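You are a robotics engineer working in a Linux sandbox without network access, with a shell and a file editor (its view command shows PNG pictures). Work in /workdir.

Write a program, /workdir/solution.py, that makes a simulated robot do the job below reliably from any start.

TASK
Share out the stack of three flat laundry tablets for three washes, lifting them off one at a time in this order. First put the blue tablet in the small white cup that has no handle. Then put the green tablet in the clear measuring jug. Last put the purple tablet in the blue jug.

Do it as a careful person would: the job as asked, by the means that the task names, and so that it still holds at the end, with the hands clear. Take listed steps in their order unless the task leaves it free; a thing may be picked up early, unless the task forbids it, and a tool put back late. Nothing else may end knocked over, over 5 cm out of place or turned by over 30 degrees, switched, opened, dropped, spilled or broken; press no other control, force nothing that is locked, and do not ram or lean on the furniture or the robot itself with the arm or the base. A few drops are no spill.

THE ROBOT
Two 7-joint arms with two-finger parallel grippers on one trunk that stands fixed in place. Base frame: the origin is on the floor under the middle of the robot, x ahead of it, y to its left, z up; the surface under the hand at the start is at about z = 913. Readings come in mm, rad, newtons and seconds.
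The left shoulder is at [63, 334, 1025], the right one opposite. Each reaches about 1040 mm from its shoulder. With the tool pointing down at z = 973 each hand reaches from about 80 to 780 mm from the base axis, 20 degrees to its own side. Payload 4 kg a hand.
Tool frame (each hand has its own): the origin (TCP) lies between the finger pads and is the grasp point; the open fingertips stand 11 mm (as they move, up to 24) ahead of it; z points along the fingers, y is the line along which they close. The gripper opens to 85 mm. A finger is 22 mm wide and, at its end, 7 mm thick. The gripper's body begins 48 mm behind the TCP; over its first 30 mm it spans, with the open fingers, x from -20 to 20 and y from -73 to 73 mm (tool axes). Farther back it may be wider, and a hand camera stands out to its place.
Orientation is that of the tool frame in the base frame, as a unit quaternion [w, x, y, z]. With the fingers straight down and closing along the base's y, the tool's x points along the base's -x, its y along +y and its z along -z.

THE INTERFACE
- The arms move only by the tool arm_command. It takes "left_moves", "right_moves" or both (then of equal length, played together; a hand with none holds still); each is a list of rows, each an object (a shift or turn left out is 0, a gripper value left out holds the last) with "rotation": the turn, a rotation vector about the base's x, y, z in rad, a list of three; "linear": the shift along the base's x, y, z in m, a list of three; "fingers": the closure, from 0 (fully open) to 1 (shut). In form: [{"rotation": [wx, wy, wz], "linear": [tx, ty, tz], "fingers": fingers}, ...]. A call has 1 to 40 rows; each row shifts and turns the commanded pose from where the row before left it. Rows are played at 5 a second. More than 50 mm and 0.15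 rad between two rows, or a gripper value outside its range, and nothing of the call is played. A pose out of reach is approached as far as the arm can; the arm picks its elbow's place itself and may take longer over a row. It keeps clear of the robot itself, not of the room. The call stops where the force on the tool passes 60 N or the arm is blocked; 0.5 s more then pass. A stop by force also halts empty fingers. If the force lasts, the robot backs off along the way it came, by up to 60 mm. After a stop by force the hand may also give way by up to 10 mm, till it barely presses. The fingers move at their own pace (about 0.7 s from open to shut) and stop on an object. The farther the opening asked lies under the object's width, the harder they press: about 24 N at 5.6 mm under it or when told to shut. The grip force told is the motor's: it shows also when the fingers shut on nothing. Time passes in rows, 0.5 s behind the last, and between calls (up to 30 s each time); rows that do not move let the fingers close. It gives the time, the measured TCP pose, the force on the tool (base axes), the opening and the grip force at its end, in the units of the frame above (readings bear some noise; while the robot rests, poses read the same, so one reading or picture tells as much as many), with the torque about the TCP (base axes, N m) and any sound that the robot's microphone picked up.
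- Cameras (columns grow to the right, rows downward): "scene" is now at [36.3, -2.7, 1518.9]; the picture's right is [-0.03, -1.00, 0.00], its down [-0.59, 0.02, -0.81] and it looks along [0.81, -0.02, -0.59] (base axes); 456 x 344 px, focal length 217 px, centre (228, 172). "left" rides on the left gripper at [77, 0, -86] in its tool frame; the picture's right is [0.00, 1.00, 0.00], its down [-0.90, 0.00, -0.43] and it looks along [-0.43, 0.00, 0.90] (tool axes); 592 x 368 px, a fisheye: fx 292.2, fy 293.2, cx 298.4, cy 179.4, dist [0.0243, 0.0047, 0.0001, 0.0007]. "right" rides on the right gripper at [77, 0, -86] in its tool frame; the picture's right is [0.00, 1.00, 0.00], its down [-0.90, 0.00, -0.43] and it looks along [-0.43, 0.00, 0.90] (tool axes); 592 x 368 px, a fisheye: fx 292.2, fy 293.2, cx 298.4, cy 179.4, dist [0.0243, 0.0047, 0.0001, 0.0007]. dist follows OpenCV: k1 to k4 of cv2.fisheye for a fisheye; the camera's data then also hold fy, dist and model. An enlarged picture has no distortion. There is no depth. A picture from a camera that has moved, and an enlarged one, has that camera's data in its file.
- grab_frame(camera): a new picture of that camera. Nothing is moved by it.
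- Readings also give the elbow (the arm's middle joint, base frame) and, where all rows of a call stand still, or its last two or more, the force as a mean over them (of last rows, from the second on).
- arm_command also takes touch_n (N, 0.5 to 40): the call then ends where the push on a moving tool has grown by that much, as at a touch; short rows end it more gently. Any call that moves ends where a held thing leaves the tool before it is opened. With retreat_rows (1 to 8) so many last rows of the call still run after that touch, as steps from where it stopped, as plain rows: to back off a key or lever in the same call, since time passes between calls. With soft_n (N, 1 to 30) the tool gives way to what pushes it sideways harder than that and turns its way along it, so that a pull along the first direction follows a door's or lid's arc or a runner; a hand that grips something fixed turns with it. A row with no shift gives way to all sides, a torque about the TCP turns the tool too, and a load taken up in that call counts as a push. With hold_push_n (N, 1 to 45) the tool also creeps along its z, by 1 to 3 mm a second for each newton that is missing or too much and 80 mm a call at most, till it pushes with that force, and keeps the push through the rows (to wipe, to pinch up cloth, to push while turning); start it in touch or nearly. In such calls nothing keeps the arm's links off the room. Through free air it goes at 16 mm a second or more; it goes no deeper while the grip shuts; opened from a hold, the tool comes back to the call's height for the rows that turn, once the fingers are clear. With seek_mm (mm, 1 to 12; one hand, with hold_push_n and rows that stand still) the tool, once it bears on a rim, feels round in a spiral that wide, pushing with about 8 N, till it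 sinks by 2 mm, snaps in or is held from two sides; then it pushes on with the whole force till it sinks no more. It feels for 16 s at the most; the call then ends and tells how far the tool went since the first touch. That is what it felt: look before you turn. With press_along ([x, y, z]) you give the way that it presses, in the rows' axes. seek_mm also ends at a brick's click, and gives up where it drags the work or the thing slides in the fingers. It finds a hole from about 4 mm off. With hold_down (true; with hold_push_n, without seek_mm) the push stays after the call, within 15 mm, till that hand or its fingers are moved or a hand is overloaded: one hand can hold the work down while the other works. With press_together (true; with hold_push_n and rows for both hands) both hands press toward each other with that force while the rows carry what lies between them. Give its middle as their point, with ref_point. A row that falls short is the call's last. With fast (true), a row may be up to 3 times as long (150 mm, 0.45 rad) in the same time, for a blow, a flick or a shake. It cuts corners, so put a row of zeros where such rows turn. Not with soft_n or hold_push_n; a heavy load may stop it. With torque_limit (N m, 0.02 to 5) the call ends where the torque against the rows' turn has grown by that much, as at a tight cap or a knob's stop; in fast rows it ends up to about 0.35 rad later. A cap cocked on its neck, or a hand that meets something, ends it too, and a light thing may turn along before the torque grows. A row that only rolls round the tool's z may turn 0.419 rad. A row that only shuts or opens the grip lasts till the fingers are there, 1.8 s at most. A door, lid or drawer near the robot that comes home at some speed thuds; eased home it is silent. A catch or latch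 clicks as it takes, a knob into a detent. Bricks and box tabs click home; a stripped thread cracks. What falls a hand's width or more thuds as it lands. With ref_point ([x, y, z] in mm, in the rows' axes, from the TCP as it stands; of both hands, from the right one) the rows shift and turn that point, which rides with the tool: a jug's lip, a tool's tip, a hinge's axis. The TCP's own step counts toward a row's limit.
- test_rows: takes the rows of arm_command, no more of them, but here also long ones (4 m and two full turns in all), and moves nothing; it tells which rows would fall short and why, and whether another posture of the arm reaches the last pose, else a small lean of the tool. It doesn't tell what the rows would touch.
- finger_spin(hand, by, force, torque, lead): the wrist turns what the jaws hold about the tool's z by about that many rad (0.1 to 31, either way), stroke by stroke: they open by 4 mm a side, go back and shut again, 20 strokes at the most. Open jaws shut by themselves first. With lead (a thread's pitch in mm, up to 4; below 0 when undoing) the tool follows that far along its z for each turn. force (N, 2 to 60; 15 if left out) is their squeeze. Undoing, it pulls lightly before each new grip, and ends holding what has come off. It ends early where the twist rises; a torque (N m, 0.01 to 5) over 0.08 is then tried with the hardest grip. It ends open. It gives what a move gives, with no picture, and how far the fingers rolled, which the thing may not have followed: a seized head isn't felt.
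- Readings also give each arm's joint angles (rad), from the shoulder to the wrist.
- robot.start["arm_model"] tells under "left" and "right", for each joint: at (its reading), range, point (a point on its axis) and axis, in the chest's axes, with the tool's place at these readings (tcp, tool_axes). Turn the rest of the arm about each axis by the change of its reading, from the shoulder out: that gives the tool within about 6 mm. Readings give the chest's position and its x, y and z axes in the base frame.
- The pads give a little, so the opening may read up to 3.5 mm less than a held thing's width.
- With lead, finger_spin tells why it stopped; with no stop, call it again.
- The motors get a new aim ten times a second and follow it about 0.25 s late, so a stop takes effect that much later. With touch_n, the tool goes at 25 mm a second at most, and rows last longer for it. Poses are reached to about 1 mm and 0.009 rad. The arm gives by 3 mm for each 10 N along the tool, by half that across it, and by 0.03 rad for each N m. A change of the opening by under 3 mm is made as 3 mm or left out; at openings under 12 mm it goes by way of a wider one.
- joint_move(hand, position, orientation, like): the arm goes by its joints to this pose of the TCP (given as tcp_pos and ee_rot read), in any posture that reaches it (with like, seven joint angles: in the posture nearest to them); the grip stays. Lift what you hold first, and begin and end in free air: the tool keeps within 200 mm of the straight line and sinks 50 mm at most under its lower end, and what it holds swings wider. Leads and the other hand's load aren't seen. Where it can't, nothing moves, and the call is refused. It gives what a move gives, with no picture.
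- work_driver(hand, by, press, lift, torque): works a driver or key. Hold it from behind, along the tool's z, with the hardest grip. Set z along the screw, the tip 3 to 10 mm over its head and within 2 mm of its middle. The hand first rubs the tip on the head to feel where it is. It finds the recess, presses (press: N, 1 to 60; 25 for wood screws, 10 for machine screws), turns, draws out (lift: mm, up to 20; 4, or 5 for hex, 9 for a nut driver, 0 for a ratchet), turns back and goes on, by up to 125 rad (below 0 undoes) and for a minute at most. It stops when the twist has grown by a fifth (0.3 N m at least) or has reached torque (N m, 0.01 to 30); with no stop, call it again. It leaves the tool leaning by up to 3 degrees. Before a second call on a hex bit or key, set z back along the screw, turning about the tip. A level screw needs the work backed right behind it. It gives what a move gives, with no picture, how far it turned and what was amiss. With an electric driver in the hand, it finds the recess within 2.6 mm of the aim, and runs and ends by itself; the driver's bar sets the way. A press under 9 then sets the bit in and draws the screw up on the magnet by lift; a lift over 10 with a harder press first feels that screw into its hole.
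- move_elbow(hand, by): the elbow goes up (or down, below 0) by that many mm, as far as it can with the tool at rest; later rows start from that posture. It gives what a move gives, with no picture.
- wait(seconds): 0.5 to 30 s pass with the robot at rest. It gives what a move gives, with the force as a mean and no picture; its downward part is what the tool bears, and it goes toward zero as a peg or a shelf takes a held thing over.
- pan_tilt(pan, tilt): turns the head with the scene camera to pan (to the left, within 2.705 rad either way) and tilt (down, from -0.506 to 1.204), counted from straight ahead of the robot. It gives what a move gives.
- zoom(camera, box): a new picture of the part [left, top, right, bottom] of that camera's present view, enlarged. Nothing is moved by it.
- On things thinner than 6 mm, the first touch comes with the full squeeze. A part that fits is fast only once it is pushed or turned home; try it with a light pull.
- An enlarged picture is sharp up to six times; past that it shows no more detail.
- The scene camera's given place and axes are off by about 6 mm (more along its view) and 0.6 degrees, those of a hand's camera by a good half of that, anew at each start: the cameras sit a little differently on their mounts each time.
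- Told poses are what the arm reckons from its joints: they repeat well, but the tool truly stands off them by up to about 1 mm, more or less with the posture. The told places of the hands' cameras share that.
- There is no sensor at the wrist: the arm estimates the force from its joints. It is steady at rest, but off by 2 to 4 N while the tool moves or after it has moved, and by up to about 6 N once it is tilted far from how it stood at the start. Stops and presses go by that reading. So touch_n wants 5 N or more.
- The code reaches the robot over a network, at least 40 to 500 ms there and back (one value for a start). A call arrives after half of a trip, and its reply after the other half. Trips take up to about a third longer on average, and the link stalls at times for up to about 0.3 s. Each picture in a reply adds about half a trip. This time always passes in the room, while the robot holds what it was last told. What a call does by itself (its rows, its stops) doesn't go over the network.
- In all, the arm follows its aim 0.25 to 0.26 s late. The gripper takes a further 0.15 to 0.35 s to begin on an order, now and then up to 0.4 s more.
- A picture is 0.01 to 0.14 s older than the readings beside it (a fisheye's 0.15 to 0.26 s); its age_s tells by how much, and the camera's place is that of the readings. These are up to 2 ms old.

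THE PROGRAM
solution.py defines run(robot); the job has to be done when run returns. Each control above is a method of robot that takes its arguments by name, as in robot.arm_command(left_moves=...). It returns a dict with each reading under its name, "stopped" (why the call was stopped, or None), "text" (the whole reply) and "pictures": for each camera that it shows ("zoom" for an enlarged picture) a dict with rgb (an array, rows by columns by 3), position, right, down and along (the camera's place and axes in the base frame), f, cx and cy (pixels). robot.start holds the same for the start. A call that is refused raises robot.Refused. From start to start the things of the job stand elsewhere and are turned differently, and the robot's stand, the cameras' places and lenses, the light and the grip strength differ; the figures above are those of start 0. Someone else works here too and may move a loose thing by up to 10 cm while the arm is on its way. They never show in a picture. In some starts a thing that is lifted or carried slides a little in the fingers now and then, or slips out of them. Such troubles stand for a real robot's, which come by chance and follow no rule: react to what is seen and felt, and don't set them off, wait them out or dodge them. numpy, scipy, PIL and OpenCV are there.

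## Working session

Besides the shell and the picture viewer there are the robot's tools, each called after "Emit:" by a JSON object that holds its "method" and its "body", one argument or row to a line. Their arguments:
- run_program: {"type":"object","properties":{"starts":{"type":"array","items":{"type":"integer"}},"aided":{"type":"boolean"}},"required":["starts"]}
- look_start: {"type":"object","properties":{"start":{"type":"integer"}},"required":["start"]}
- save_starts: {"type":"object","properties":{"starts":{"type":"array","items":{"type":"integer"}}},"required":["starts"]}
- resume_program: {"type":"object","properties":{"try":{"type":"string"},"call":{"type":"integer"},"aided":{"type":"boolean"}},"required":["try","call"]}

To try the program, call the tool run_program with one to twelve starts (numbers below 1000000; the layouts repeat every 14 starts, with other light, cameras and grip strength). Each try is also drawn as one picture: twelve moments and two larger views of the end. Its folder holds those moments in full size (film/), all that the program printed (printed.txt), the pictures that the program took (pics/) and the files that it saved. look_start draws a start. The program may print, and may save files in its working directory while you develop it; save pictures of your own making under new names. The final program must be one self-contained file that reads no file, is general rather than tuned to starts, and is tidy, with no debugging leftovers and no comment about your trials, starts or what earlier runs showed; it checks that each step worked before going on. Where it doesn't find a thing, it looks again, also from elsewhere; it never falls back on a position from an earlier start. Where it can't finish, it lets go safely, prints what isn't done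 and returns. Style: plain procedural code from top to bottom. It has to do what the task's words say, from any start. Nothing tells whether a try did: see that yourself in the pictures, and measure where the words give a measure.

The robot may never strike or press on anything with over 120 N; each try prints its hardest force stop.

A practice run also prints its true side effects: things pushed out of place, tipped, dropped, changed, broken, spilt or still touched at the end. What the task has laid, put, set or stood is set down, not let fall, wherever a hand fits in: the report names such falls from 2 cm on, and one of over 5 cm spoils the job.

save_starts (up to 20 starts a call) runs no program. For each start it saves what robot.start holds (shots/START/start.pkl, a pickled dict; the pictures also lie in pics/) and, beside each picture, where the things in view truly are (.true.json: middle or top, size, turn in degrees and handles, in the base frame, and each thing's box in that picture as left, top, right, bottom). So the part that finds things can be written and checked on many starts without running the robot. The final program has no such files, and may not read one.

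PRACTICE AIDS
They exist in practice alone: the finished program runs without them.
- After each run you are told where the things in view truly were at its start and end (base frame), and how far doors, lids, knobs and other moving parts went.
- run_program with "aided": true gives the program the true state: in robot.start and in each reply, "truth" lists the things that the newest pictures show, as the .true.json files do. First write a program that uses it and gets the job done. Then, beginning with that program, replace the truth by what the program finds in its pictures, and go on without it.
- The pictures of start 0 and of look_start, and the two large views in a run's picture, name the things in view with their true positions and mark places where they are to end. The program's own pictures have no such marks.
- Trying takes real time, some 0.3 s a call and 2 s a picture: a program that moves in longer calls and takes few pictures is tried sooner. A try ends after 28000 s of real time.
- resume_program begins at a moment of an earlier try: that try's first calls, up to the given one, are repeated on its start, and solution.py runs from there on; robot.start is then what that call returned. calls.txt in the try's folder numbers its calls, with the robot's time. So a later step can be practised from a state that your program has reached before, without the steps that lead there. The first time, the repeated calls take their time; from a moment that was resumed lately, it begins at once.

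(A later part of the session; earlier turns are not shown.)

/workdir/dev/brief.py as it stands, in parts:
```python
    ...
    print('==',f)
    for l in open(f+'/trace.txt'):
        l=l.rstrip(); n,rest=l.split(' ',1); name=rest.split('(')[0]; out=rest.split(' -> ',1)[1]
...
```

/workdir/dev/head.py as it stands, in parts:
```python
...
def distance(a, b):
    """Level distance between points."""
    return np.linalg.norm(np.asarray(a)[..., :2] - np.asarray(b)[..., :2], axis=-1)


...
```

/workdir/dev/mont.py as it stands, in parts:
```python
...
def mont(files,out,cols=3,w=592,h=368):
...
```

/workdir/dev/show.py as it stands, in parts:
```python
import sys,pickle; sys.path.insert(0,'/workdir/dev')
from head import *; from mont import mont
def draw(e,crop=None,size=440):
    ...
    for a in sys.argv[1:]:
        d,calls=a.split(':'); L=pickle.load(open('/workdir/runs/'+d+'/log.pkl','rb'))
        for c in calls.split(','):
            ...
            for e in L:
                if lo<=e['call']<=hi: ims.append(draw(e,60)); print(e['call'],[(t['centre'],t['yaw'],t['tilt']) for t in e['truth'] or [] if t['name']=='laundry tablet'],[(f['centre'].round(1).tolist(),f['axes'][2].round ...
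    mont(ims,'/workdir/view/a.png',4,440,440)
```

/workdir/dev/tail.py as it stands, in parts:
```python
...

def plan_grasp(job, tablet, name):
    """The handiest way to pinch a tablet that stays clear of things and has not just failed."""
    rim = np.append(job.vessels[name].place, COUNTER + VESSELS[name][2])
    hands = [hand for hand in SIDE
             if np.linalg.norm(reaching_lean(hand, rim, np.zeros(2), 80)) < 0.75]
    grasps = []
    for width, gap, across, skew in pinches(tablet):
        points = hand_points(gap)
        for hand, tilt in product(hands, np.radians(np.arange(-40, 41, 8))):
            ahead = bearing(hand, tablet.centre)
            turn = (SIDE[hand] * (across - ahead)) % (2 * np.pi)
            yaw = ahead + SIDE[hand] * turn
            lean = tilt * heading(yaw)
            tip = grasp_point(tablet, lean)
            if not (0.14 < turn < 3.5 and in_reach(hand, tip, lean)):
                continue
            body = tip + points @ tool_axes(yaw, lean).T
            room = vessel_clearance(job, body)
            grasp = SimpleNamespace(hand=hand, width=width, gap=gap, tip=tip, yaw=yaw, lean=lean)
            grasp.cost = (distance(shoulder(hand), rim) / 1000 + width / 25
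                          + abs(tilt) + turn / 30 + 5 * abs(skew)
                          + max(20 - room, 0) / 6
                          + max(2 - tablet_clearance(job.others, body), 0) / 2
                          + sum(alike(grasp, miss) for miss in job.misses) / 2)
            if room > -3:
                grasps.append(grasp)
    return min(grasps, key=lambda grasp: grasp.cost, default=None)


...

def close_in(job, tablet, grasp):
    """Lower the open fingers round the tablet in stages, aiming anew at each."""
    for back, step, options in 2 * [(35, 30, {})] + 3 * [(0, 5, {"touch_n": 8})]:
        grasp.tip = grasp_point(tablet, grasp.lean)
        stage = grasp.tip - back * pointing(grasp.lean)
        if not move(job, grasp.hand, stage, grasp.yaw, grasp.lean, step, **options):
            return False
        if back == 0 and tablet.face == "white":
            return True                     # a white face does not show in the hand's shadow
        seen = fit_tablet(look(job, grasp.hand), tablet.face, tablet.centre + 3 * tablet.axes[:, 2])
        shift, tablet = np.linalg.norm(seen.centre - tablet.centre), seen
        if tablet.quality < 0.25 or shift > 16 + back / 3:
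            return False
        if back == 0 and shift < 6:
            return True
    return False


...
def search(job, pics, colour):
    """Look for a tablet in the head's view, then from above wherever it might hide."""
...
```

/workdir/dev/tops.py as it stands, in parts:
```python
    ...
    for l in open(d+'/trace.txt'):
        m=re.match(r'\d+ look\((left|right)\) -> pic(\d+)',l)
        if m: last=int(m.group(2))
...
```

```bash
cd /workdir && cat > dev/fails.py <<'E'
"""Show hover looks that found nothing and close_in failures."""
import sys,pickle,re,glob; sys.path.insert(0,'/workdir/dev')
from show import *
ims=[]
for d in sorted(sum((glob.glob('/workdir/runs/'+a) for a in sys.argv[1:]),[])):
    L=pickle.load(open(d+'/log.pkl','rb')); T=open(d+'/trace.txt').read().split('\n'); last=None; plan=''
    for k,l in enumerate(T):
        m=re.match(r'\d+ look\((left|right)\) -> pic(\d+)',l)
        if m: last=int(m.group(2))
        if ' plan_grasp' in l: plan=l
        m=re.match(r'(\d+) spot_tablet\(\(pic(\d+)\),(\w+),\[\[(.*?), (.*?)\].*-> None',l)
        bad=None
        if m and float(m.group(4))!=290: bad='hover'
        elif ' close_in' in l and l.endswith('False'): bad='close'
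        elif ' plan_grasp' in l and l.endswith('None'): bad='plan'
        if bad:
            if bad=='close' and 'centre=' in plan and 'width=11' in plan and '-e' in sys.argv[0]: continue
            c=np.array(eval(re.search(r'centre=(\[.*?\])',plan).group(1))); e=L[last]
            fits=[(f[0],f[2]['centre'].round().tolist(),round(float(f[2]['quality']),2)) for x in L[last:last+12] if x['call']<=int(l.split()[0]) for f in x.get('fits',[]) if distance(f[2]['centre'],c)<45]
            print(d[-3:],l.split()[0],bad,c,fits,[(t['centre'],t['tilt']) for t in e['truth'] or [] if t['name']=='laundry tablet' and distance(t['centre'],c)<45],T[k-1][-90:] if 'False gap' in T[k-1] else '')
            if bad=='hover' or not e.get('fits'): e=dict(e,fits=[('aim',0,dict(centre=c,axes=np.eye(3),quality=0))])
            im=draw(e,80,300); cv2.putText(im,d[-3:]+bad,(4,290),0,.55,(0,255,0),2); ims.append(im)
if ims: mont(ims[:18],'/workdir/view/a.png',6,300,300)
E
python3 dev/fails.py 014_start351 014_start352 014_start354
```

```text
351 61 hover [ 451.7 -221.3  940.5] [] [([462.0, -223.0, 918.0], 180)] 
351 185 close [473.   55.6 918.5] [('white', [475.0, 48.0, 940.0], -0.07)] [([480.0, 19.0, 918.0], 0)] 
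354 53 close [475.3  14.6 933. ] [('blue', [475.0, 19.0, 933.0], 0.92)] [([480.0, 15.0, 933.0], 90)] 's line, as far along as the tool got at [470.2, 17.8, 953.0] elbow [229.0, 195.0, 1386.0]
354 76 close [476.2  13.4 933. ] [('blue', [478.0, 11.0, 933.0], 0.87)] [([481.0, 15.0, 933.0], 90)] s line, as far along as the tool got at [471.1, 10.9, 953.1] elbow [245.9, -192.0, 1376.1]
354 103 close [476.4  13.5 933. ] [('blue', [465.0, 14.0, 933.0], 0.76)] [([478.0, 14.0, 933.0], 90)] 
354 126 close [474.3  13.1 933. ] [('blue', [468.0, 11.0, 933.0], 0.12)] [([478.0, 14.0, 933.0], 90)] 
354 219 hover [ 581.6 -211.1  929.5] [('white', [605.0, -219.0, 918.0], 0.29)] [([605.0, -218.0, 918.0], 180)] 
354 241 hover [ 604.5 -219.7  929.5] [] [([605.0, -218.0, 918.0], 180)] 
354 262 close [ 604.7 -218.9  918.5] [('white', [605.0, -220.0, 918.0], 0.02)] [([605.0, -218.0, 918.0], 180)] 
```

View /workdir/view/a.png

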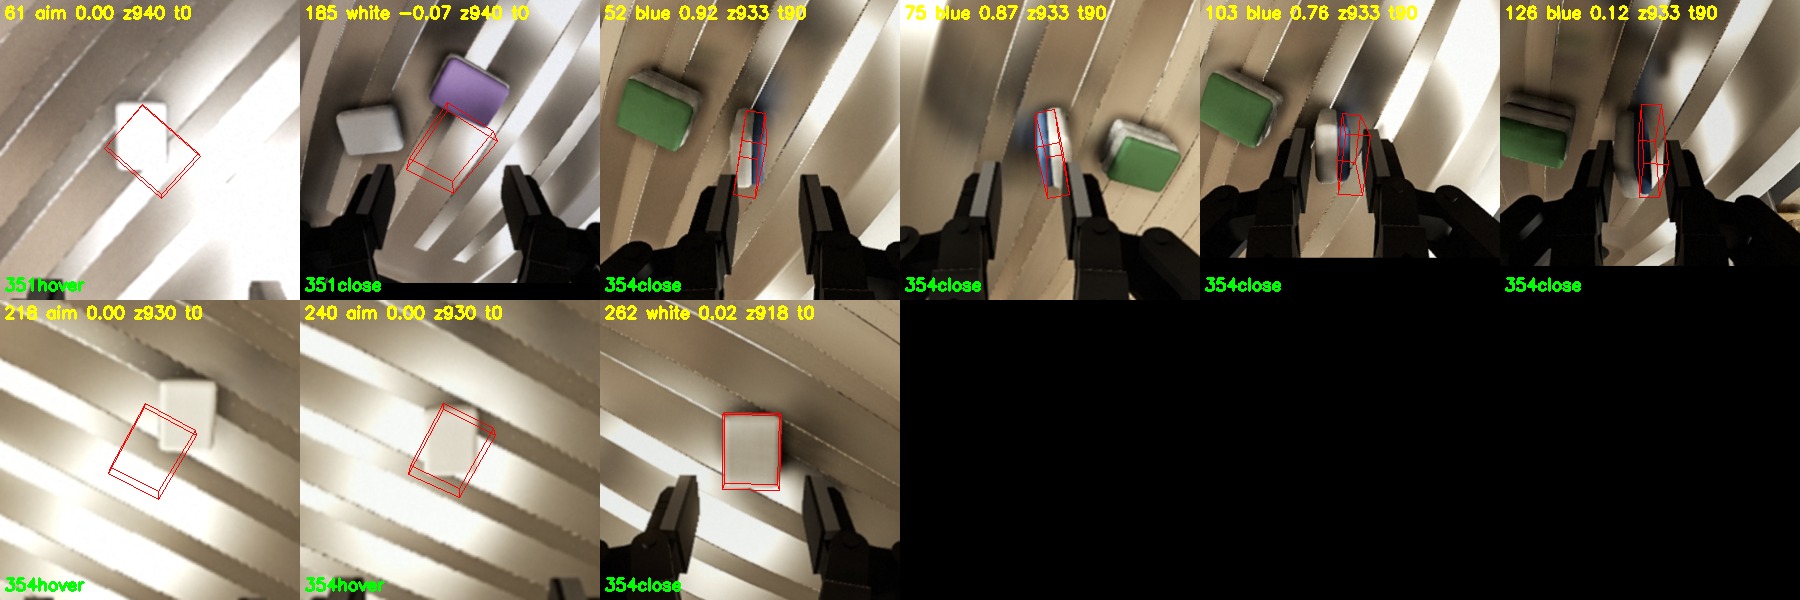

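```bash
cd /workdir && cat dev/build.sh && wc -l dev/head.py dev/tail.py && cat dev/head.py
```

```text
#!/bin/bash
cd /workdir
if [ "$1" = final ]; then cat dev/head.py dev/tail.py > solution.py; else (cat dev/head.py dev/tail.py; sed "s/__MODE__/$1/" dev/harness.py) > solution.py; fi
python3 -c "import solution" && wc -l solution.py
  331 dev/head.py
  494 dev/tail.py
  825 total
"""Share out a stack of three laundry tablets into a cup and two jugs.

Lengths are in mm and angles in rad, in the robot's base frame. Things are found by
laying their known shapes over the pictures: roughly with the head camera, then exactly
with the camera of the hand that works on them.
"""
from itertools import chain, product
from types import SimpleNamespace

import cv2
import numpy as np
from scipy import ndimage
from scipy.spatial.transform import Rotation

STEPS = [("blue", "white cup"), ("green", "clear jug"), ("purple", "blue jug")]
TRIES = 8

COUNTER = 913.0
CARRY_LEVEL = COUNTER + 172                 # fingertips above the vessels and the taps
HIGH_LEVEL = COUNTER + 317                  # fingertips above all that stands on the counter
WORK_AREA = np.array([[290.0, -600.0], [920.0, 600.0]])

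# Radius at the rim, radius at the foot, height and how far the handle stands out.
VESSELS = {"white cup": (37.0, 33.5, 118.0, 0.0),
           "clear jug": (44.0, 38.0, 110.0, 42.0),
           "blue jug": (49.3, 42.5, 120.0, 42.0)}

# A tablet is a coloured layer on a white one. Its z axis points out of the face in view.
TABLET = np.array([40.0, 30.0, 11.0])
HUES = {"blue": 272, "green": 141, "purple": 313}
# Ways to rest, as roll, pitch and tablets beneath: flat, leaning or on an edge.
RESTS = np.array([[0, 0, level] for level in range(3)]
                 + [[*tilt, 0] for angle in np.radians([20, 35, 50, 70, 90])
                    for tilt in ((angle, 0), (0, angle))])

SIDE = {"left": 1, "right": -1}
FULL_GAP = 85.3
FINGERTIP = 23.5                            # ahead of the TCP, closed on a tablet
WRIST = 333.0                               # behind the fingertips
REACH = 712.0                               # from the shoulder to the wrist
CAMERA = np.array([77.0, 0.0, -110.0])      # from the fingertips, in tool axes
PLAY = 16.0                                 # how much wider than a tablet the fingers open
SQUEEZE = 5.0                               # how much narrower they are told to close
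# One half of the hand as boxes: x, y and the distance behind the fingertips, from and to.
# The y of a finger's boxes counts from its pad.
FINGER_BOXES = [(-11, 11, 0, 7, 0, 40), (-8, 8, 7, 14, 6, 46), (-15, 15, 0, 32, 46, 70)]
BODY_BOXES = [(-19, 19, 0, 70, 70, 110), (-54, 43, 0, 43, 100, 160),
              (62, 97, 0, 14, 106, 142), (37, 80, 0, 46, 160, 197)]


class Unfinished(Exception):
    """The job cannot be carried on; the message says why."""


# ---------------------------------------------------------------- geometry and search

def heading(angle):
    return np.stack([np.cos(angle), np.sin(angle)], -1)


def distance(a, b):
    """Level distance between points."""
    return np.linalg.norm(np.asarray(a)[..., :2] - np.asarray(b)[..., :2], axis=-1)


def grid(*axes):
    return np.stack(np.meshgrid(*axes, indexing="ij"), -1).reshape(-1, len(axes))


def patch(area, step):
    """Points that cover a rectangle given by two corners, in rows and columns."""
    xs, ys = (np.arange(low, high + step / 2, step) for low, high in np.transpose(area))
    return grid(xs, ys).reshape(len(xs), len(ys), 2)


def square(point, half):
    return np.asarray(point)[:2] + [[-half], [half]]


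def peaks(points, scores, spacing, least, count):
    """The best points of a patch that are also the best within some cells of themselves."""
    found = (scores == ndimage.maximum_filter(scores, 2 * spacing + 1)) & (scores > least)
    return points[found][np.argsort(-scores[found])[:count]]


def climb(score, starts, step):
    """From the best of some parameter sets, go uphill in ever smaller steps."""
    best = starts[np.argmax(score(starts))]
    moves = grid(*[[0, -size, size] if size else [0.0] for size in step])
    for scale in (1, 0.5, 0.25, 0.125):
        for _ in range(10):
            scores = score(best + scale * moves)
            best = best + scale * moves[np.argmax(scores)]
            if np.argmax(scores) == 0:
                break
    return best, scores.max()


# ---------------------------------------------------------------- pictures

def project(pic, points):
    """Pixels at which points appear."""
    offset = points - pic["position"]
    x, y, z = offset @ pic["right"], offset @ pic["down"], offset @ pic["along"]
    if "dist" in pic:
        radius = np.hypot(x, y) + 1e-9
        angle = np.arctan2(radius, z)
        scale = angle * np.polyval([*pic["dist"][::-1], 1], angle ** 2) / radius
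    else:
        scale = 1 / np.maximum(z, 1)
    return np.stack([pic["cx"] + pic["f"] * x * scale,
                     pic["cy"] + pic.get("fy", pic["f"]) * y * scale], -1) - 0.5


def sample(image, pixels, outside=0.0):
    return ndimage.map_coordinates(image, [pixels[..., 1], pixels[..., 0]], order=1, cval=outside)


def lab_colours(pic, blur):
    lab = cv2.cvtColor(pic["rgb"].astype(np.float32) / 255, cv2.COLOR_RGB2Lab)
    return cv2.GaussianBlur(lab, (0, 0), blur)


def likeness(pic, colour):
    """How well each pixel suits a colour; white is told only against its surroundings."""
    light, a, b = cv2.split(lab_colours(pic, 0.7))
    chroma = np.hypot(a, b)
    if colour == "white":
        return 1.5 * np.log(light + 10) - 2 * chroma / (light + 10)
    off_hue = abs((np.degrees(np.arctan2(b, a)) - HUES[colour] + 180) % 360 - 180)
    vivid = (chroma - 2 - 0.07 * light) / (4 + 0.1 * light)
    return np.clip(vivid, 0, 1) * np.clip((25 - off_hue) / 8, 0, 1)


def edge_field(pic, blur, damping=1.0, floor=1.5):
    """Edges as complex numbers of twice their direction, measured against the picture's grain.

    Full damping caps them at one, so that a faint edge counts nearly like a strong one.
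    """
    lab = lab_colours(pic, blur) * np.float32([1, 2, 2])
    slope = cv2.Sobel(lab, -1, 1, 0) + 1j * cv2.Sobel(lab, -1, 0, 1)
    energy = (abs(slope) ** 2).sum(2)
    grain = floor * np.median(energy) + 1e-3
    return (slope ** 2).sum(2) / grain / (1 + energy / grain) ** damping


def edge_support(pic, field, points, tangents):
    """How clearly the picture has an edge at each point that runs along its tangent."""
    pixels = project(pic, points)
    along = (project(pic, points + 0.5 * tangents) - pixels) @ [1, 1j]
    return -(sample(field, pixels) * along.conj() ** 2).real / (abs(along) ** 2 + 1e-12)


def lines(ends, count):
    """Points and tangents along straight lines, each given by its two ends."""
    span = ends[..., 1, :] - ends[..., 0, :]
    points = ends[..., :1, :] + np.linspace(0, 1, count)[:, None] * span[..., None, :]
    tangents = np.repeat(span / np.linalg.norm(span, axis=-1, keepdims=True), count, -2)
    return points.reshape(tangents.shape), tangents


def mount_error(pic, tcp, axes, gap):
    """How far a hand camera sits off its told place, in tool axes, from its own fingers."""
    y = gap / 2
    z = np.sqrt(57.5 ** 2 - (y - 5.7) ** 2) - 33.2
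    pad = np.array([[[-8, y, z], [7, y, z]],
                    [[-11, y, z - 4], [-11, y, z - 20]],
                    [[-11, y, z - 20], [-11, y, z - 35]],
                    [[10.6, y + 1, z - 1.5], [10.6, y + 6, z - 1.5]],
                    [[11, y + 1.3, z - 4], [11, y + 1.3, z - 35]]])
    points, tangents = lines(tcp + np.concatenate([pad, pad * [1, -1, 1]]) @ axes.T, 8)

    def score(field):
        return lambda errors: edge_support(
            pic, field, points - (errors @ axes.T)[:, None], tangents).mean(1)

    span = np.arange(-10.0, 11)
    rough, _ = climb(score(edge_field(pic, 1.2, 0.75, 6)), grid(span, span, span[::2]), [0, 0, 0])
    return climb(score(edge_field(pic, 0.8, 0.6, 6)), rough[None], [1, 1, 1])


# ---------------------------------------------------------------- vessels in a picture

def vessel_score(pic, field, name, places):
    """Edge support for the rim, the near foot and the sides of a vessel at each place."""
    rim, foot, height, _ = VESSELS[name]
    taper = (rim - foot) / height
    to_eye = (pic["position"][:2] - places) @ [1, 1j]
    width = foot + taper * (pic["position"][2] - COUNTER)
    flank = np.arccos(np.minimum(width / (abs(to_eye) + 1e-9), 1))[:, None]
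    angle = (np.angle(to_eye)[:, None] + np.r_[np.arange(32) * np.pi / 16, np.zeros(26)]
             + flank * np.r_[np.zeros(32), np.linspace(-0.9, 0.9, 10), np.repeat([1, -1], 8)])
    rise = height * np.r_[np.ones(32), np.zeros(10), np.tile(np.linspace(0.08, 0.92, 8), 2)]
    flat = np.zeros_like(angle)
    points = np.dstack([places[:, None] + (foot + taper * rise)[:, None] * heading(angle),
                        flat + COUNTER + rise])
    tangents = np.dstack([heading(angle + np.pi / 2), flat])
    tangents[:, 42:] = np.dstack([taper * heading(angle), flat + 1])[:, 42:]
    # Seen from right above, a vessel shows nothing but its rim.
    weights = np.where(rise == height, 1, np.sin(flank) ** 2)
    return np.average(edge_support(pic, field, points, tangents), 1, weights)


def fit_vessel(pic, name, places):
    """The place of a vessel's axis, sought among the given ones, and how well it fits."""
    rough, fine = edge_field(pic, 2.0), edge_field(pic, 0.9)
    starts = places[np.argsort(-vessel_score(pic, rough, name, places))[:60]]
    return climb(lambda at: vessel_score(pic, fine, name, at), starts, [1.5, 1.5])


def handle_direction(pic, name, place):
    """The level direction in which a jug's handle stands out."""
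    rim, _, height, out = VESSELS[name]
    directions = heading(np.radians(np.arange(0, 360, 3)))
    bars = np.array([[[rim + 6, height - 17], [rim + out - 12, height - 17]],
                     [[rim + out - 6, height - 28], [rim + out - 10, 34]]])
    ends = np.concatenate([place + bars[..., :1] * directions[:, None, None],
                           np.tile(COUNTER + bars[..., 1:], (len(directions), 1, 1, 1))], -1)
    points, tangents = lines(ends, 8)
    aside = np.cross(tangents, points - pic["position"])
    aside *= 4 / np.linalg.norm(aside, axis=-1, keepdims=True)
    field = edge_field(pic, 1.0, 0.8, 6)
    support = sum(edge_support(pic, field, points + sign * aside, tangents) for sign in (1, -1))
    return directions[np.argmax(support.mean(1))]


def vessel_spots(pic):
    """Places in the work area where something like a vessel stands."""
    places = patch(WORK_AREA, 5)
    field = edge_field(pic, 1.5)
    scores = np.max([[vessel_score(pic, field, name, row) for row in places]
                     for name in VESSELS], 0)
    return peaks(places, scores, 10, 0.3, 5)


# ---------------------------------------------------------------- tablets in a picture

def tablet_frames(poses):
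    """Centres and axes of tablets with poses x, y, yaw, roll, pitch, tablets beneath."""
    axes = Rotation.from_euler("ZYX", poses[:, [2, 4, 3]]).as_matrix()
    height = COUNTER + TABLET[2] * poses[:, 5] + abs(axes[:, 2]) @ TABLET / 2
    return np.c_[poses[:, :2], height], axes


def face_match(pic, like, field, face, poses):
    """For each pose, how evenly the layer in view stands out, and how sharp its outline is."""
    half, rise = ([19.2, 14.2, 2.0], 2.0) if face == "white" else ([19.1, 14.1, 1.0], 4.0)
    edges = np.array([np.roll(point, axis) for axis, count in enumerate((7, 5))
                      for point in grid(np.linspace(-0.75, 0.75, count), [-1, 1], [-1, 1])])
    normals = np.trunc(edges)
    centres, axes = tablet_frames(poses)
    centres, to_base = centres + rise * axes[:, :, 2], axes.transpose(0, 2, 1)
    eye = (pic["position"] - centres)[:, None] @ axes
    on_outline = (normals * eye > half).sum(2) == 1

    def mean(values):
        return np.average(values, 1, on_outline)[:, None]

    def spread(values):
        return np.sqrt(mean((values - mean(values)) ** 2))

    spokes, tangents = (edges * half) @ to_base, (1 - abs(normals)) @ to_base
    points = centres[:, None] + spokes
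    outward = np.cross(tangents, points - pic["position"])
    outward *= (np.sign((outward * spokes).sum(2)) / np.linalg.norm(outward, axis=2))[..., None]
    inner, deep, outer = (sample(like, project(pic, at)) for at in (
        points - 0.2 * spokes, points - 0.6 * spokes, points + 3 * outward))
    contrast = np.clip(np.minimum(inner, deep) - outer, -1, 1)
    quality = mean(contrast) - spread(contrast) / 2 - spread(inner - deep)
    return quality[:, 0], mean(edge_support(pic, field, points, tangents))[:, 0]


def fit_tablet(pic, face, spot):
    """The tablet that best explains a face of some colour seen in line with a spot."""
    like, field = likeness(pic, face), edge_field(pic, 0.8, 0.6, 6)

    def score(poses):
        quality, sharpness = face_match(pic, like, field, face, poses)
        lies_flat = ~poses[:, 3:5].any(1)
        return quality + 0.5 * np.log1p(np.maximum(sharpness, 0)) + 0.1 * lies_flat

    sight = spot - pic["position"]
    shifts = grid([-3, 0, 3], [-3, 0, 3], np.radians(np.arange(0, 360, 12)))
    fits = []
    for rest in RESTS[:3] if face == "white" else RESTS:
        poses = np.c_[shifts, np.tile(rest, (len(shifts), 1))]
        centres, axes = tablet_frames(poses)
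        faces = centres + 3 * axes[:, :, 2]
        seen = spot + sight * (faces[:, 2:] - spot[2]) / sight[2]
        poses[:, :2] += (seen - 3 * axes[:, :, 2])[:, :2]
        fits.append(climb(score, poses, [1, 1, 0.06, 0, 0, 0]))
    pose = max(fits, key=lambda fit: fit[1])[0][None]
    (centre,), (axes,) = tablet_frames(pose)
    (quality,), (sharpness,) = face_match(pic, like, field, face, pose)
    return SimpleNamespace(face=face, centre=centre, axes=axes,
                           quality=quality * min(sharpness / 2.5, 1) if sharpness > 0 else 0)


def outline_support(pic, middle, radius):
    """How clearly all four edges of a flat tablet show, at best, within a circle."""
    field = edge_field(pic, 2.5)
    sides = np.array([[[-0.75, 1, 0], [0.75, 1, 0]], [[1, -0.65, 0], [1, 0.65, 0]]])
    points, tangents = lines(np.r_[sides, -sides] * (TABLET / 2 - 0.4), 8)

    def score(poses):
        to_base = Rotation.from_euler("z", -poses[:, 2:]).as_matrix()
        centres = middle + poses[:, None] * [1, 1, 0]
        support = edge_support(pic, field, centres + points @ to_base, tangents @ to_base)
        by_side = support.reshape(-1, 4, 8).mean(2)
        return (by_side.mean(1) + by_side.min(1)) / 2

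    span = np.arange(-radius, radius, 1.2)
    poses = grid(span, span, np.radians(np.arange(0, 180, 5)))
    return climb(score, poses[distance(poses, [0, 0]) < radius - 14], [0.6, 0.6, 0.04])[1]


def tablet_spots(pic, face, area):
    """Points just above the counter in line with patches of a colour and a tablet's size."""
    places = patch(area + [[-40], [40]], 2)
    points = np.dstack([places, np.full(places.shape[:2], COUNTER + TABLET[2])])
    like = likeness(pic, face)
    plan = sample(like, project(pic, points), np.median(like))
    blur, radius, share, least = 4, 17, 75, 0.12
    if face == "white":
        # Unlike a patch of glare, a white face has a thin shadow all round it.
        plan = ndimage.minimum_filter(plan, 7)
        blur, radius, share, least = 2, 12, 90, 0.25
    ring = cv2.circle(np.zeros((37, 37), np.uint8), (18, 18), radius, 1)
    scores = (cv2.GaussianBlur(plan, (0, 0), blur)
              - ndimage.percentile_filter(plan, share, footprint=ring))
    return peaks(points[20:-20, 20:-20], scores[20:-20, 20:-20], 10, least, 6)
```

```bash
cd /workdir && cat dev/tail.py
```

```text
# ---------------------------------------------------------------- moving the hands

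def shoulder(hand):
    return np.array([63.0, 334.0 * SIDE[hand], 1025.0])


def bearing(hand, point):
    return np.angle((point - shoulder(hand))[:2] @ [1, 1j])


def tool_axes(yaw, lean):
    """The tool pointing down, turned by yaw, its fingers then swung by a level vector."""
    turn = Rotation.from_rotvec([lean[1], -lean[0], 0]) * Rotation.from_euler("z", yaw)
    return turn.as_matrix() * [-1, 1, -1]


def pointing(lean):
    return tool_axes(0, lean)[:, 2]


def measured_tool(job, hand):
    axes = Rotation.from_quat(np.roll(job.now[hand + "_ee_rot"], -1)).as_matrix()
    return np.array(job.now[hand + "_tcp_pos"]), axes


def measured_pose(job, hand):
    """Fingertips, yaw and lean of a hand; the yaw counts the way that the wrist can turn."""
    tcp, axes = measured_tool(job, hand)
    lean = axes[:2, 2] / np.sinc(np.arccos(min(-axes[2, 2], 1)) / np.pi)
    yaw = np.arctan2(*(axes[:, 1] @ tool_axes(0, lean))[:2])
    yaw = SIDE[hand] * ((SIDE[hand] * yaw + 1.9) % (2 * np.pi) - 1.9)
    return tcp + FINGERTIP * axes[:, 2], yaw, lean


def in_reach(hand, tip, lean, back=0.0):
    return np.linalg.norm(tip - (WRIST + back) * pointing(lean) - shoulder(hand)) < REACH


def reaching_lean(hand, tip, lean, back=0.0):
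    """The lean, made as much greater as the hand needs to get to a point or back from it."""
    leans = lean + np.arange(0, 1, 0.02)[:, None] * heading(bearing(hand, tip))
    return next((more for more in leans if in_reach(hand, tip, more, back)), leans[-1])


def move(job, hand, tip, yaw, lean, step=40, gap=None, **options):
    """Take the fingertips straight to a point and tell whether they got there."""
    start = np.hstack(measured_pose(job, hand))
    goal = np.hstack([tip, yaw, reaching_lean(hand, tip, lean)])
    shift, turn = np.linalg.norm((goal - start).reshape(2, 3), axis=1)
    count = min(int(max(shift / step, turn / 0.125)) + 1, 40)
    tcp, axes = measured_tool(job, hand)
    rows = []
    for pose in np.linspace(start, goal, count + 1)[1:]:
        next_axes = tool_axes(pose[3], pose[4:])
        next_tcp = pose[:3] - FINGERTIP * next_axes[:, 2]
        rows.append({"linear": ((next_tcp - tcp) / 1000).tolist(),
                     "rotation": Rotation.from_matrix(next_axes @ axes.T).as_rotvec().tolist()})
        tcp, axes = next_tcp, next_axes
    if gap is not None:
        rows[0]["fingers"] = 1 - gap / FULL_GAP
    job.now.update(job.robot.arm_command(**{hand + "_moves": rows}, **options))
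    return not job.now["stopped"] and np.linalg.norm(measured_pose(job, hand)[0] - tip) < 5


def set_gap(job, hand, gap):
    job.now.update(job.robot.arm_command(**{hand + "_moves": [{"fingers": 1 - gap / FULL_GAP}]}))


def above(tip, lean):
    """The point at carrying height from which the fingers point at a lower one."""
    axis = pointing(lean)
    return tip + axis * min((CARRY_LEVEL - tip[2]) / axis[2], 0)


def draw_back(job, hand):
    """Draw a lowered hand back along its fingers to carrying height, gently at first."""
    for rise, step in ((30, 10), (np.inf, 30), (np.inf, 30)):
        tip, yaw, lean = measured_pose(job, hand)
        if tip[2] > CARRY_LEVEL - 10:
            return
        way = above(tip, lean) - tip
        move(job, hand, tip + way * min(rise / way[2], 1), yaw, lean, step)
    if measured_pose(job, hand)[0][2] < CARRY_LEVEL - 10:
        raise Unfinished(f"the {hand} hand cannot be raised")


def travel(job, hand, tip, yaw, lean, gap=None):
    """Go to a point at carrying height or higher, over all that stands in between."""
    draw_back(job, hand)
    if tip[2] >= HIGH_LEVEL:
        here, *turn = measured_pose(job, hand)
        if here[2] < HIGH_LEVEL - 50:
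            nearer = here[:2] - 60 * heading(bearing(hand, here))
            move(job, hand, np.append(nearer, HIGH_LEVEL), *turn)
    return move(job, hand, tip, yaw, lean, 30 if job.load else 40, gap)


def park(job, hand):
    """Take a hand clear of the counter and out of the head camera's way."""
    tip = np.array([250.0, 320.0 * SIDE[hand], HIGH_LEVEL])
    if np.linalg.norm(measured_pose(job, hand)[0] - tip) > 20:
        travel(job, hand, tip, 0.45 * SIDE[hand], np.zeros(2))


def clear_way(job, hand):
    park(job, "right" if hand == "left" else "left")


def holding(job):
    """Whether the fingers are still kept apart by the tablet that they took."""
    if job.load and job.now[job.load.hand + "_finger_gap"] < job.load.width - SQUEEZE + 2:
        print("The tablet has slipped out of the fingers.")
        job.load = None
    return job.load is not None


# ---------------------------------------------------------------- looking

def look(job, camera):
    """A new picture. A hand camera's place is put right as soon as its fingers show well."""
    pic = dict(job.robot.grab_frame(camera=camera)["pictures"][camera], name=camera, shift=0.0)
    if camera in SIDE:
        tcp, axes = measured_tool(job, camera)
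        if camera not in job.mounts:
            error, support = mount_error(pic, tcp, axes, job.now[camera + "_finger_gap"])
            if support > 1.8:
                job.mounts[camera] = error
        pic["shift"] = axes @ job.mounts.get(camera, np.zeros(3))
        pic["position"] = pic["position"] + pic["shift"]
    return pic


def enlarge(job, pic, point, half):
    """A new, enlarged picture of what lies round a point, from where pic was taken."""
    whole = pic.get("whole", pic)
    size = np.array(whole["rgb"].shape[1::-1])
    extent = whole["f"] * half / np.linalg.norm(point - whole["position"]) * size / size[1]
    extent = np.minimum(extent, size / 2)
    middle = np.clip(project(whole, point), extent, size - extent)
    box = np.r_[middle - extent, middle + extent].tolist()
    close = job.robot.zoom(camera=whole["name"], box=box)["pictures"]["zoom"]
    return dict(close, position=close["position"] + whole["shift"], whole=whole)


def head_view(job):
    """The two halves of the counter as the head sees them, with the hands out of the way."""
    for hand in SIDE:
        park(job, hand)
    whole = look(job, "scene")
    return [enlarge(job, whole, np.array([600.0, y, COUNTER + 27]), 310) for y in (210, -210)]


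def top_view(job, place):
    """What the nearer hand sees from high above a place, with its camera turned outward."""
    hand = min(SIDE, key=lambda side: distance(shoulder(side), place))
    if job.load:
        hand = job.load.hand
    clear_way(job, hand)
    tip = np.append(place, HIGH_LEVEL)
    outward = heading(bearing(hand, tip))
    yaw, lean = bearing(hand, tip) + SIDE[hand] * np.pi, 0.35 * outward
    for _ in range(3):
        lean = reaching_lean(hand, tip, lean)
        tip[:2] = place - 20 * outward - (tool_axes(yaw, lean) @ CAMERA)[:2]
    travel(job, hand, tip, yaw, lean, None if job.load else 55)
    return look_round(job, hand, place)


def look_round(job, hand, point):
    """A hand's picture, by which the vessels close to a point are also placed more exactly."""
    pic = look(job, hand)
    for name, vessel in job.vessels.items():
        if distance(vessel.place, point) < 130:
            follow_vessel(job, pic, name, 25)
    return pic


def further_views(job):
    """Views from above of each vessel, with what hides behind it, and of the whole counter."""
    places = [vessel.place for vessel in job.vessels.values()]
    for place in places + list(grid([700, 450], [200, -50, -300]).astype(float)):
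        yield [top_view(job, place)]


def note_vessels(job, pics, least):
    """Note the vessels that the pictures show, each told by the shape that suits it best."""
    found, tried = {}, []
    for pic in pics:
        for spot in vessel_spots(pic):
            if len(found) == len(VESSELS) or any(distance(spot, old) < 30 for old in tried):
                continue
            tried.append(spot)
            close = enlarge(job, pic, np.append(spot, COUNTER + 60), 120)
            places = patch(square(spot, 25), 2.5).reshape(-1, 2)
            fits = {name: fit_vessel(close, name, places) for name in VESSELS}
            name = max(fits, key=lambda shape: fits[shape][1])
            place, support = fits[name]
            if support > (found[name].support if name in found else least):
                found[name] = SimpleNamespace(place=place, support=support,
                                              handle=handle_direction(close, name, place))
    job.vessels.update(found)
    return found.keys()


def survey(job):
    """Find the three vessels standing, and return the head's view of the counter."""
    pics = head_view(job)
    missing = VESSELS.keys() - note_vessels(job, pics, 0.46)
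    if not missing:
        return pics
    for view in further_views(job):
        # A hand sees its own fingers too, so its pictures have to fit better.
        missing -= note_vessels(job, view, 0.62)
        if not missing:
            return head_view(job)
    raise Unfinished("not found standing: " + ", ".join(sorted(missing)))


def follow_vessel(job, pic, name, span):
    """Find a vessel again near its last place; return how far it is from there, if seen."""
    vessel = job.vessels[name]
    places = patch(square(vessel.place, span), 2.5).reshape(-1, 2)
    for other in job.vessels.keys() - {name}:
        places = places[distance(places, job.vessels[other].place) > 60]
    place, support = fit_vessel(pic, name, places)
    if support < 0.38:
        return None
    shift, vessel.place = distance(place, vessel.place), place
    return shift


def vessel_clearance(job, points):
    """How far some points stay from the vessels and their handles."""
    gaps = []
    for name, vessel in job.vessels.items():
        rim, foot, height, out = VESSELS[name]
        offset, rise = points[:, :2] - vessel.place, points[:, 2] - COUNTER
        wall = np.linalg.norm(offset, axis=1) - np.interp(rise, [0, height], [foot, rim])
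        along = np.clip(offset @ vessel.handle, 0, rim + out - 6)
        handle = distance(offset, along[:, None] * vessel.handle) - 6
        side = np.minimum(wall, np.maximum(handle, 28 - rise))
        gaps.append(np.maximum(side, rise - height).min())
    return min(gaps)


def tablet_clearance(tablets, points):
    """How far some points stay from tablets and from what lies beneath them."""
    gaps = [np.inf]
    for tablet in tablets:
        raised = np.c_[points[:, :2], np.maximum(points[:, 2], tablet.centre[2])]
        gaps.append((abs((raised - tablet.centre) @ tablet.axes) - TABLET / 2).max(1).min())
    return min(gaps)


def tablets_showing(job, pics, face, area):
    """Tablets that show a face of some colour, and not through a vessel."""
    tried = []
    for pic in pics:
        for spot in tablet_spots(pic, face, area):
            in_view = vessel_clearance(job, np.linspace(spot, pic["position"], 200)) > 0
            if in_view and all(distance(spot, old) > 15 for old in tried):
                tried.append(spot)
                yield fit_tablet(enlarge(job, pic, spot, 80), face, spot)


def spot_tablet(job, pics, colour, area):
    """The tablet of a colour or, failing that, one that has turned white side up."""
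    job.others = [tablet for other in HUES if other != colour
                  for tablet in tablets_showing(job, pics, other, area) if tablet.quality > 0.4]
    for face, least in ((colour, 0.5), ("white", 0.6)):
        tablets = [tablet for tablet in tablets_showing(job, pics, face, area)
                   if tablet.quality > least]
        if tablets:
            return max(tablets, key=lambda tablet: tablet.quality)
    return None


def seen_inside(job, colour, name):
    """Whether the floor of a vessel, seen from above, shows the tablet's colour or outline."""
    pic = top_view(job, job.vessels[name].place)
    middle, radius = np.append(job.vessels[name].place, COUNTER + 13), VESSELS[name][1]
    close = enlarge(job, pic, middle, 60)
    span = np.arange(-radius, radius)
    floor = middle + grid(span, span, [0])
    pixels = project(close, floor[distance(floor, middle) < radius - 3])
    coloured_area = np.sum(sample(likeness(close, colour), pixels) > 0.5)
    return coloured_area > 50 or outline_support(close, middle, radius) > 0.58


# ---------------------------------------------------------------- taking a tablet

def hand_points(gap):
    """Points all over a hand, from its fingertips in tool axes, and along its way down."""
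    boxes = np.r_[np.add(FINGER_BOXES, [0, 0, gap / 2, gap / 2, 0, 0]), BODY_BOXES]
    half = np.concatenate([grid(*np.linspace(box[::2], box[1::2], 5).T) for box in boxes])
    hand = np.r_[half * [1, 1, -1], half * [1, -1, -1]]
    return np.concatenate([hand - [0, 0, back] for back in (0, 35, 70, 105)])


def grasp_point(tablet, lean):
    """Where the fingertips go: past the tablet's middle, but short of what it lies on."""
    return tablet.centre + [0, 0, 11 * np.sin(np.linalg.norm(lean)) - 3]


def pinches(tablet):
    """Width, opening, yaw and skew of the ways to close the fingers across a tablet."""
    for axis in np.flatnonzero(abs(tablet.axes[2]) < 0.1):
        across = np.arctan2(-tablet.axes[0, axis], tablet.axes[1, axis])
        for half_turn, skew in grid([0, np.pi], [0, -0.2, 0.2, -0.4, 0.4]):
            yield TABLET[axis], TABLET[axis] + PLAY + 20 * abs(skew), across + half_turn + skew, skew


def alike(grasp, other):
    return (grasp.hand == other.hand and grasp.gap == other.gap and abs(grasp.yaw - other.yaw) < 0.3
            and distance(above(grasp.tip, grasp.lean), above(other.tip, other.lean)) < 30)


def plan_grasp(job, tablet, name):
    """The handiest way to pinch a tablet that stays clear of things and has not just failed."""
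    rim = np.append(job.vessels[name].place, COUNTER + VESSELS[name][2])
    hands = [hand for hand in SIDE
             if np.linalg.norm(reaching_lean(hand, rim, np.zeros(2), 80)) < 0.75]
    grasps = []
    for width, gap, across, skew in pinches(tablet):
        points = hand_points(gap)
        for hand, tilt in product(hands, np.radians(np.arange(-40, 41, 8))):
            ahead = bearing(hand, tablet.centre)
            turn = (SIDE[hand] * (across - ahead)) % (2 * np.pi)
            yaw = ahead + SIDE[hand] * turn
            lean = tilt * heading(yaw)
            tip = grasp_point(tablet, lean)
            if not (0.14 < turn < 3.5 and in_reach(hand, tip, lean)):
                continue
            body = tip + points @ tool_axes(yaw, lean).T
            room = vessel_clearance(job, body)
            grasp = SimpleNamespace(hand=hand, width=width, gap=gap, tip=tip, yaw=yaw, lean=lean)
            grasp.cost = (distance(shoulder(hand), rim) / 1000 + width / 25
                          + abs(tilt) + turn / 30 + 5 * abs(skew)
                          + max(20 - room, 0) / 6
                          + max(2 - tablet_clearance(job.others, body), 0) / 2
                          + sum(alike(grasp, miss) for miss in job.misses) / 2)
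            if room > -3:
                grasps.append(grasp)
    return min(grasps, key=lambda grasp: grasp.cost, default=None)


def hover(job, tablet, colour, name):
    """Line a hand up over the tablet until its camera agrees; return tablet and grasp."""
    grasp = plan_grasp(job, tablet, name)
    if grasp is None:
        hand = min(SIDE, key=lambda side: distance(shoulder(side), tablet.centre))
        grasp = SimpleNamespace(hand=hand, gap=60, tip=tablet.centre, lean=np.zeros(2),
                                yaw=bearing(hand, tablet.centre) + SIDE[hand] * np.pi / 2)
    for _ in range(5):
        aimed = grasp
        clear_way(job, aimed.hand)
        travel(job, aimed.hand, above(aimed.tip, aimed.lean), aimed.yaw, aimed.lean, aimed.gap)
        pic = look_round(job, aimed.hand, aimed.tip)
        tablet = spot_tablet(job, [pic], colour, square(aimed.tip, 130))
        grasp = tablet and plan_grasp(job, tablet, name)
        if grasp is None:
            break
        if alike(grasp, aimed):
            return tablet, grasp
    return None, aimed


def close_in(job, tablet, grasp):
    """Lower the open fingers round the tablet in stages, aiming anew at each."""
    for back, step, options in 2 * [(35, 30, {})] + 3 * [(0, 5, {"touch_n": 8})]:
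        grasp.tip = grasp_point(tablet, grasp.lean)
        stage = grasp.tip - back * pointing(grasp.lean)
        if not move(job, grasp.hand, stage, grasp.yaw, grasp.lean, step, **options):
            return False
        if back == 0 and tablet.face == "white":
            return True                     # a white face does not show in the hand's shadow
        seen = fit_tablet(look(job, grasp.hand), tablet.face, tablet.centre + 3 * tablet.axes[:, 2])
        shift, tablet = np.linalg.norm(seen.centre - tablet.centre), seen
        if tablet.quality < 0.25 or shift > 16 + back / 3:
            return False
        if back == 0 and shift < 6:
            return True
    return False


def pick_up(job, tablet, colour, name):
    """Lift the tablet and note it as the load, or else note the grasp that failed."""
    tablet, grasp = hover(job, tablet, colour, name)
    if tablet is not None and close_in(job, tablet, grasp):
        set_gap(job, grasp.hand, grasp.width - SQUEEZE)
        if abs(job.now[grasp.hand + "_finger_gap"] - grasp.width) < 3:
            job.load, job.misses = grasp, []
            draw_back(job, grasp.hand)
            return
        set_gap(job, grasp.hand, grasp.gap)
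    job.misses.append(grasp)


# ---------------------------------------------------------------- putting it in its vessel

def lower_into(job, name):
    """Bring the held tablet inside a vessel's rim, finding the rim anew at each stage."""
    hand = job.load.hand
    radius, _, height, _ = VESSELS[name]
    # The fingers widen above their tips, so the room beside them sets how deep they go.
    depth = np.interp(radius - job.load.width / 2, [17, 22, 28], [4, 14, 22])
    draw_back(job, hand)
    for rise, step, slack, options in ((72, 30, 35, {}), (30, 15, 8, {}),
                                       (-depth, 5, 8, {"touch_n": 8})):
        rim = np.append(job.vessels[name].place, COUNTER + height)
        ahead = bearing(hand, rim)
        lean = reaching_lean(hand, rim, 0.2 * heading(ahead), 80)
        tip = rim + pointing(lean) * rise / pointing(lean)[2]
        arrived = move(job, hand, tip, ahead + 0.17 * SIDE[hand], lean, step, **options)
        if not (holding(job) and arrived):
            return False
        shift = follow_vessel(job, look(job, hand), name, 120)
        if shift is None or shift > slack:
            return False
    return True


def let_go(job):
    hand, width, job.load = job.load.hand, job.load.width, None
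    set_gap(job, hand, width + 4.5)
    draw_back(job, hand)


def put_back(job):
    """Set the held tablet down where it was taken."""
    load = job.load
    travel(job, load.hand, above(load.tip, load.lean), load.yaw, load.lean)
    move(job, load.hand, load.tip - 25 * pointing(load.lean), load.yaw, load.lean, 30, touch_n=8)
    move(job, load.hand, load.tip, load.yaw, load.lean, 5, touch_n=8)
    let_go(job)


# ---------------------------------------------------------------- the job

def search(job, pics, colour):
    """Look for a tablet in the head's view, then from above wherever it might hide."""
    for view in chain([pics], further_views(job)):
        tablet = spot_tablet(job, view, colour, WORK_AREA)
        if tablet is not None:
            return tablet
    return None


def share_out(job, colour, name):
    """Get one tablet into its vessel, starting afresh whenever a step has not worked."""
    released = False
    for _ in range(TRIES):
        pics = survey(job)
        if not holding(job):
            tablet = search(job, pics, colour)
            if tablet is None:
                # A vessel can be too dark to see into. Then it must do that the tablet
                # was let go in it and lies nowhere else.
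                if released or seen_inside(job, colour, name):
                    return
                raise Unfinished(f"the {colour} tablet is not to be found")
            pick_up(job, tablet, colour, name)
        if job.load:
            released = holding(job) and lower_into(job, name)
            if released:
                let_go(job)
            if not holding(job) and seen_inside(job, colour, name):
                return
    raise Unfinished(f"the {colour} tablet could not be brought to the {name}")


def run(robot):
    job = SimpleNamespace(robot=robot, now=dict(robot.start), mounts={}, vessels={},
                          others=[], misses=[], load=None)
    to_do = list(STEPS)
    try:
        job.now.update(robot.pan_tilt(pan=0.0, tilt=0.8))
        while to_do:
            share_out(job, *to_do[0])
            print("The %s tablet is in the %s." % to_do.pop(0))
        survey(job)
    except (Unfinished, robot.Refused) as trouble:
        print("Stopped:", trouble)
        for step in to_do:
            print("Not done: the %s tablet into the %s." % step)
        try:
            if holding(job):
                put_back(job)
            for hand in SIDE:
                park(job, hand)
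        except (Unfinished, robot.Refused) as trouble:
            print("The hands could not be taken clear:", trouble)
```

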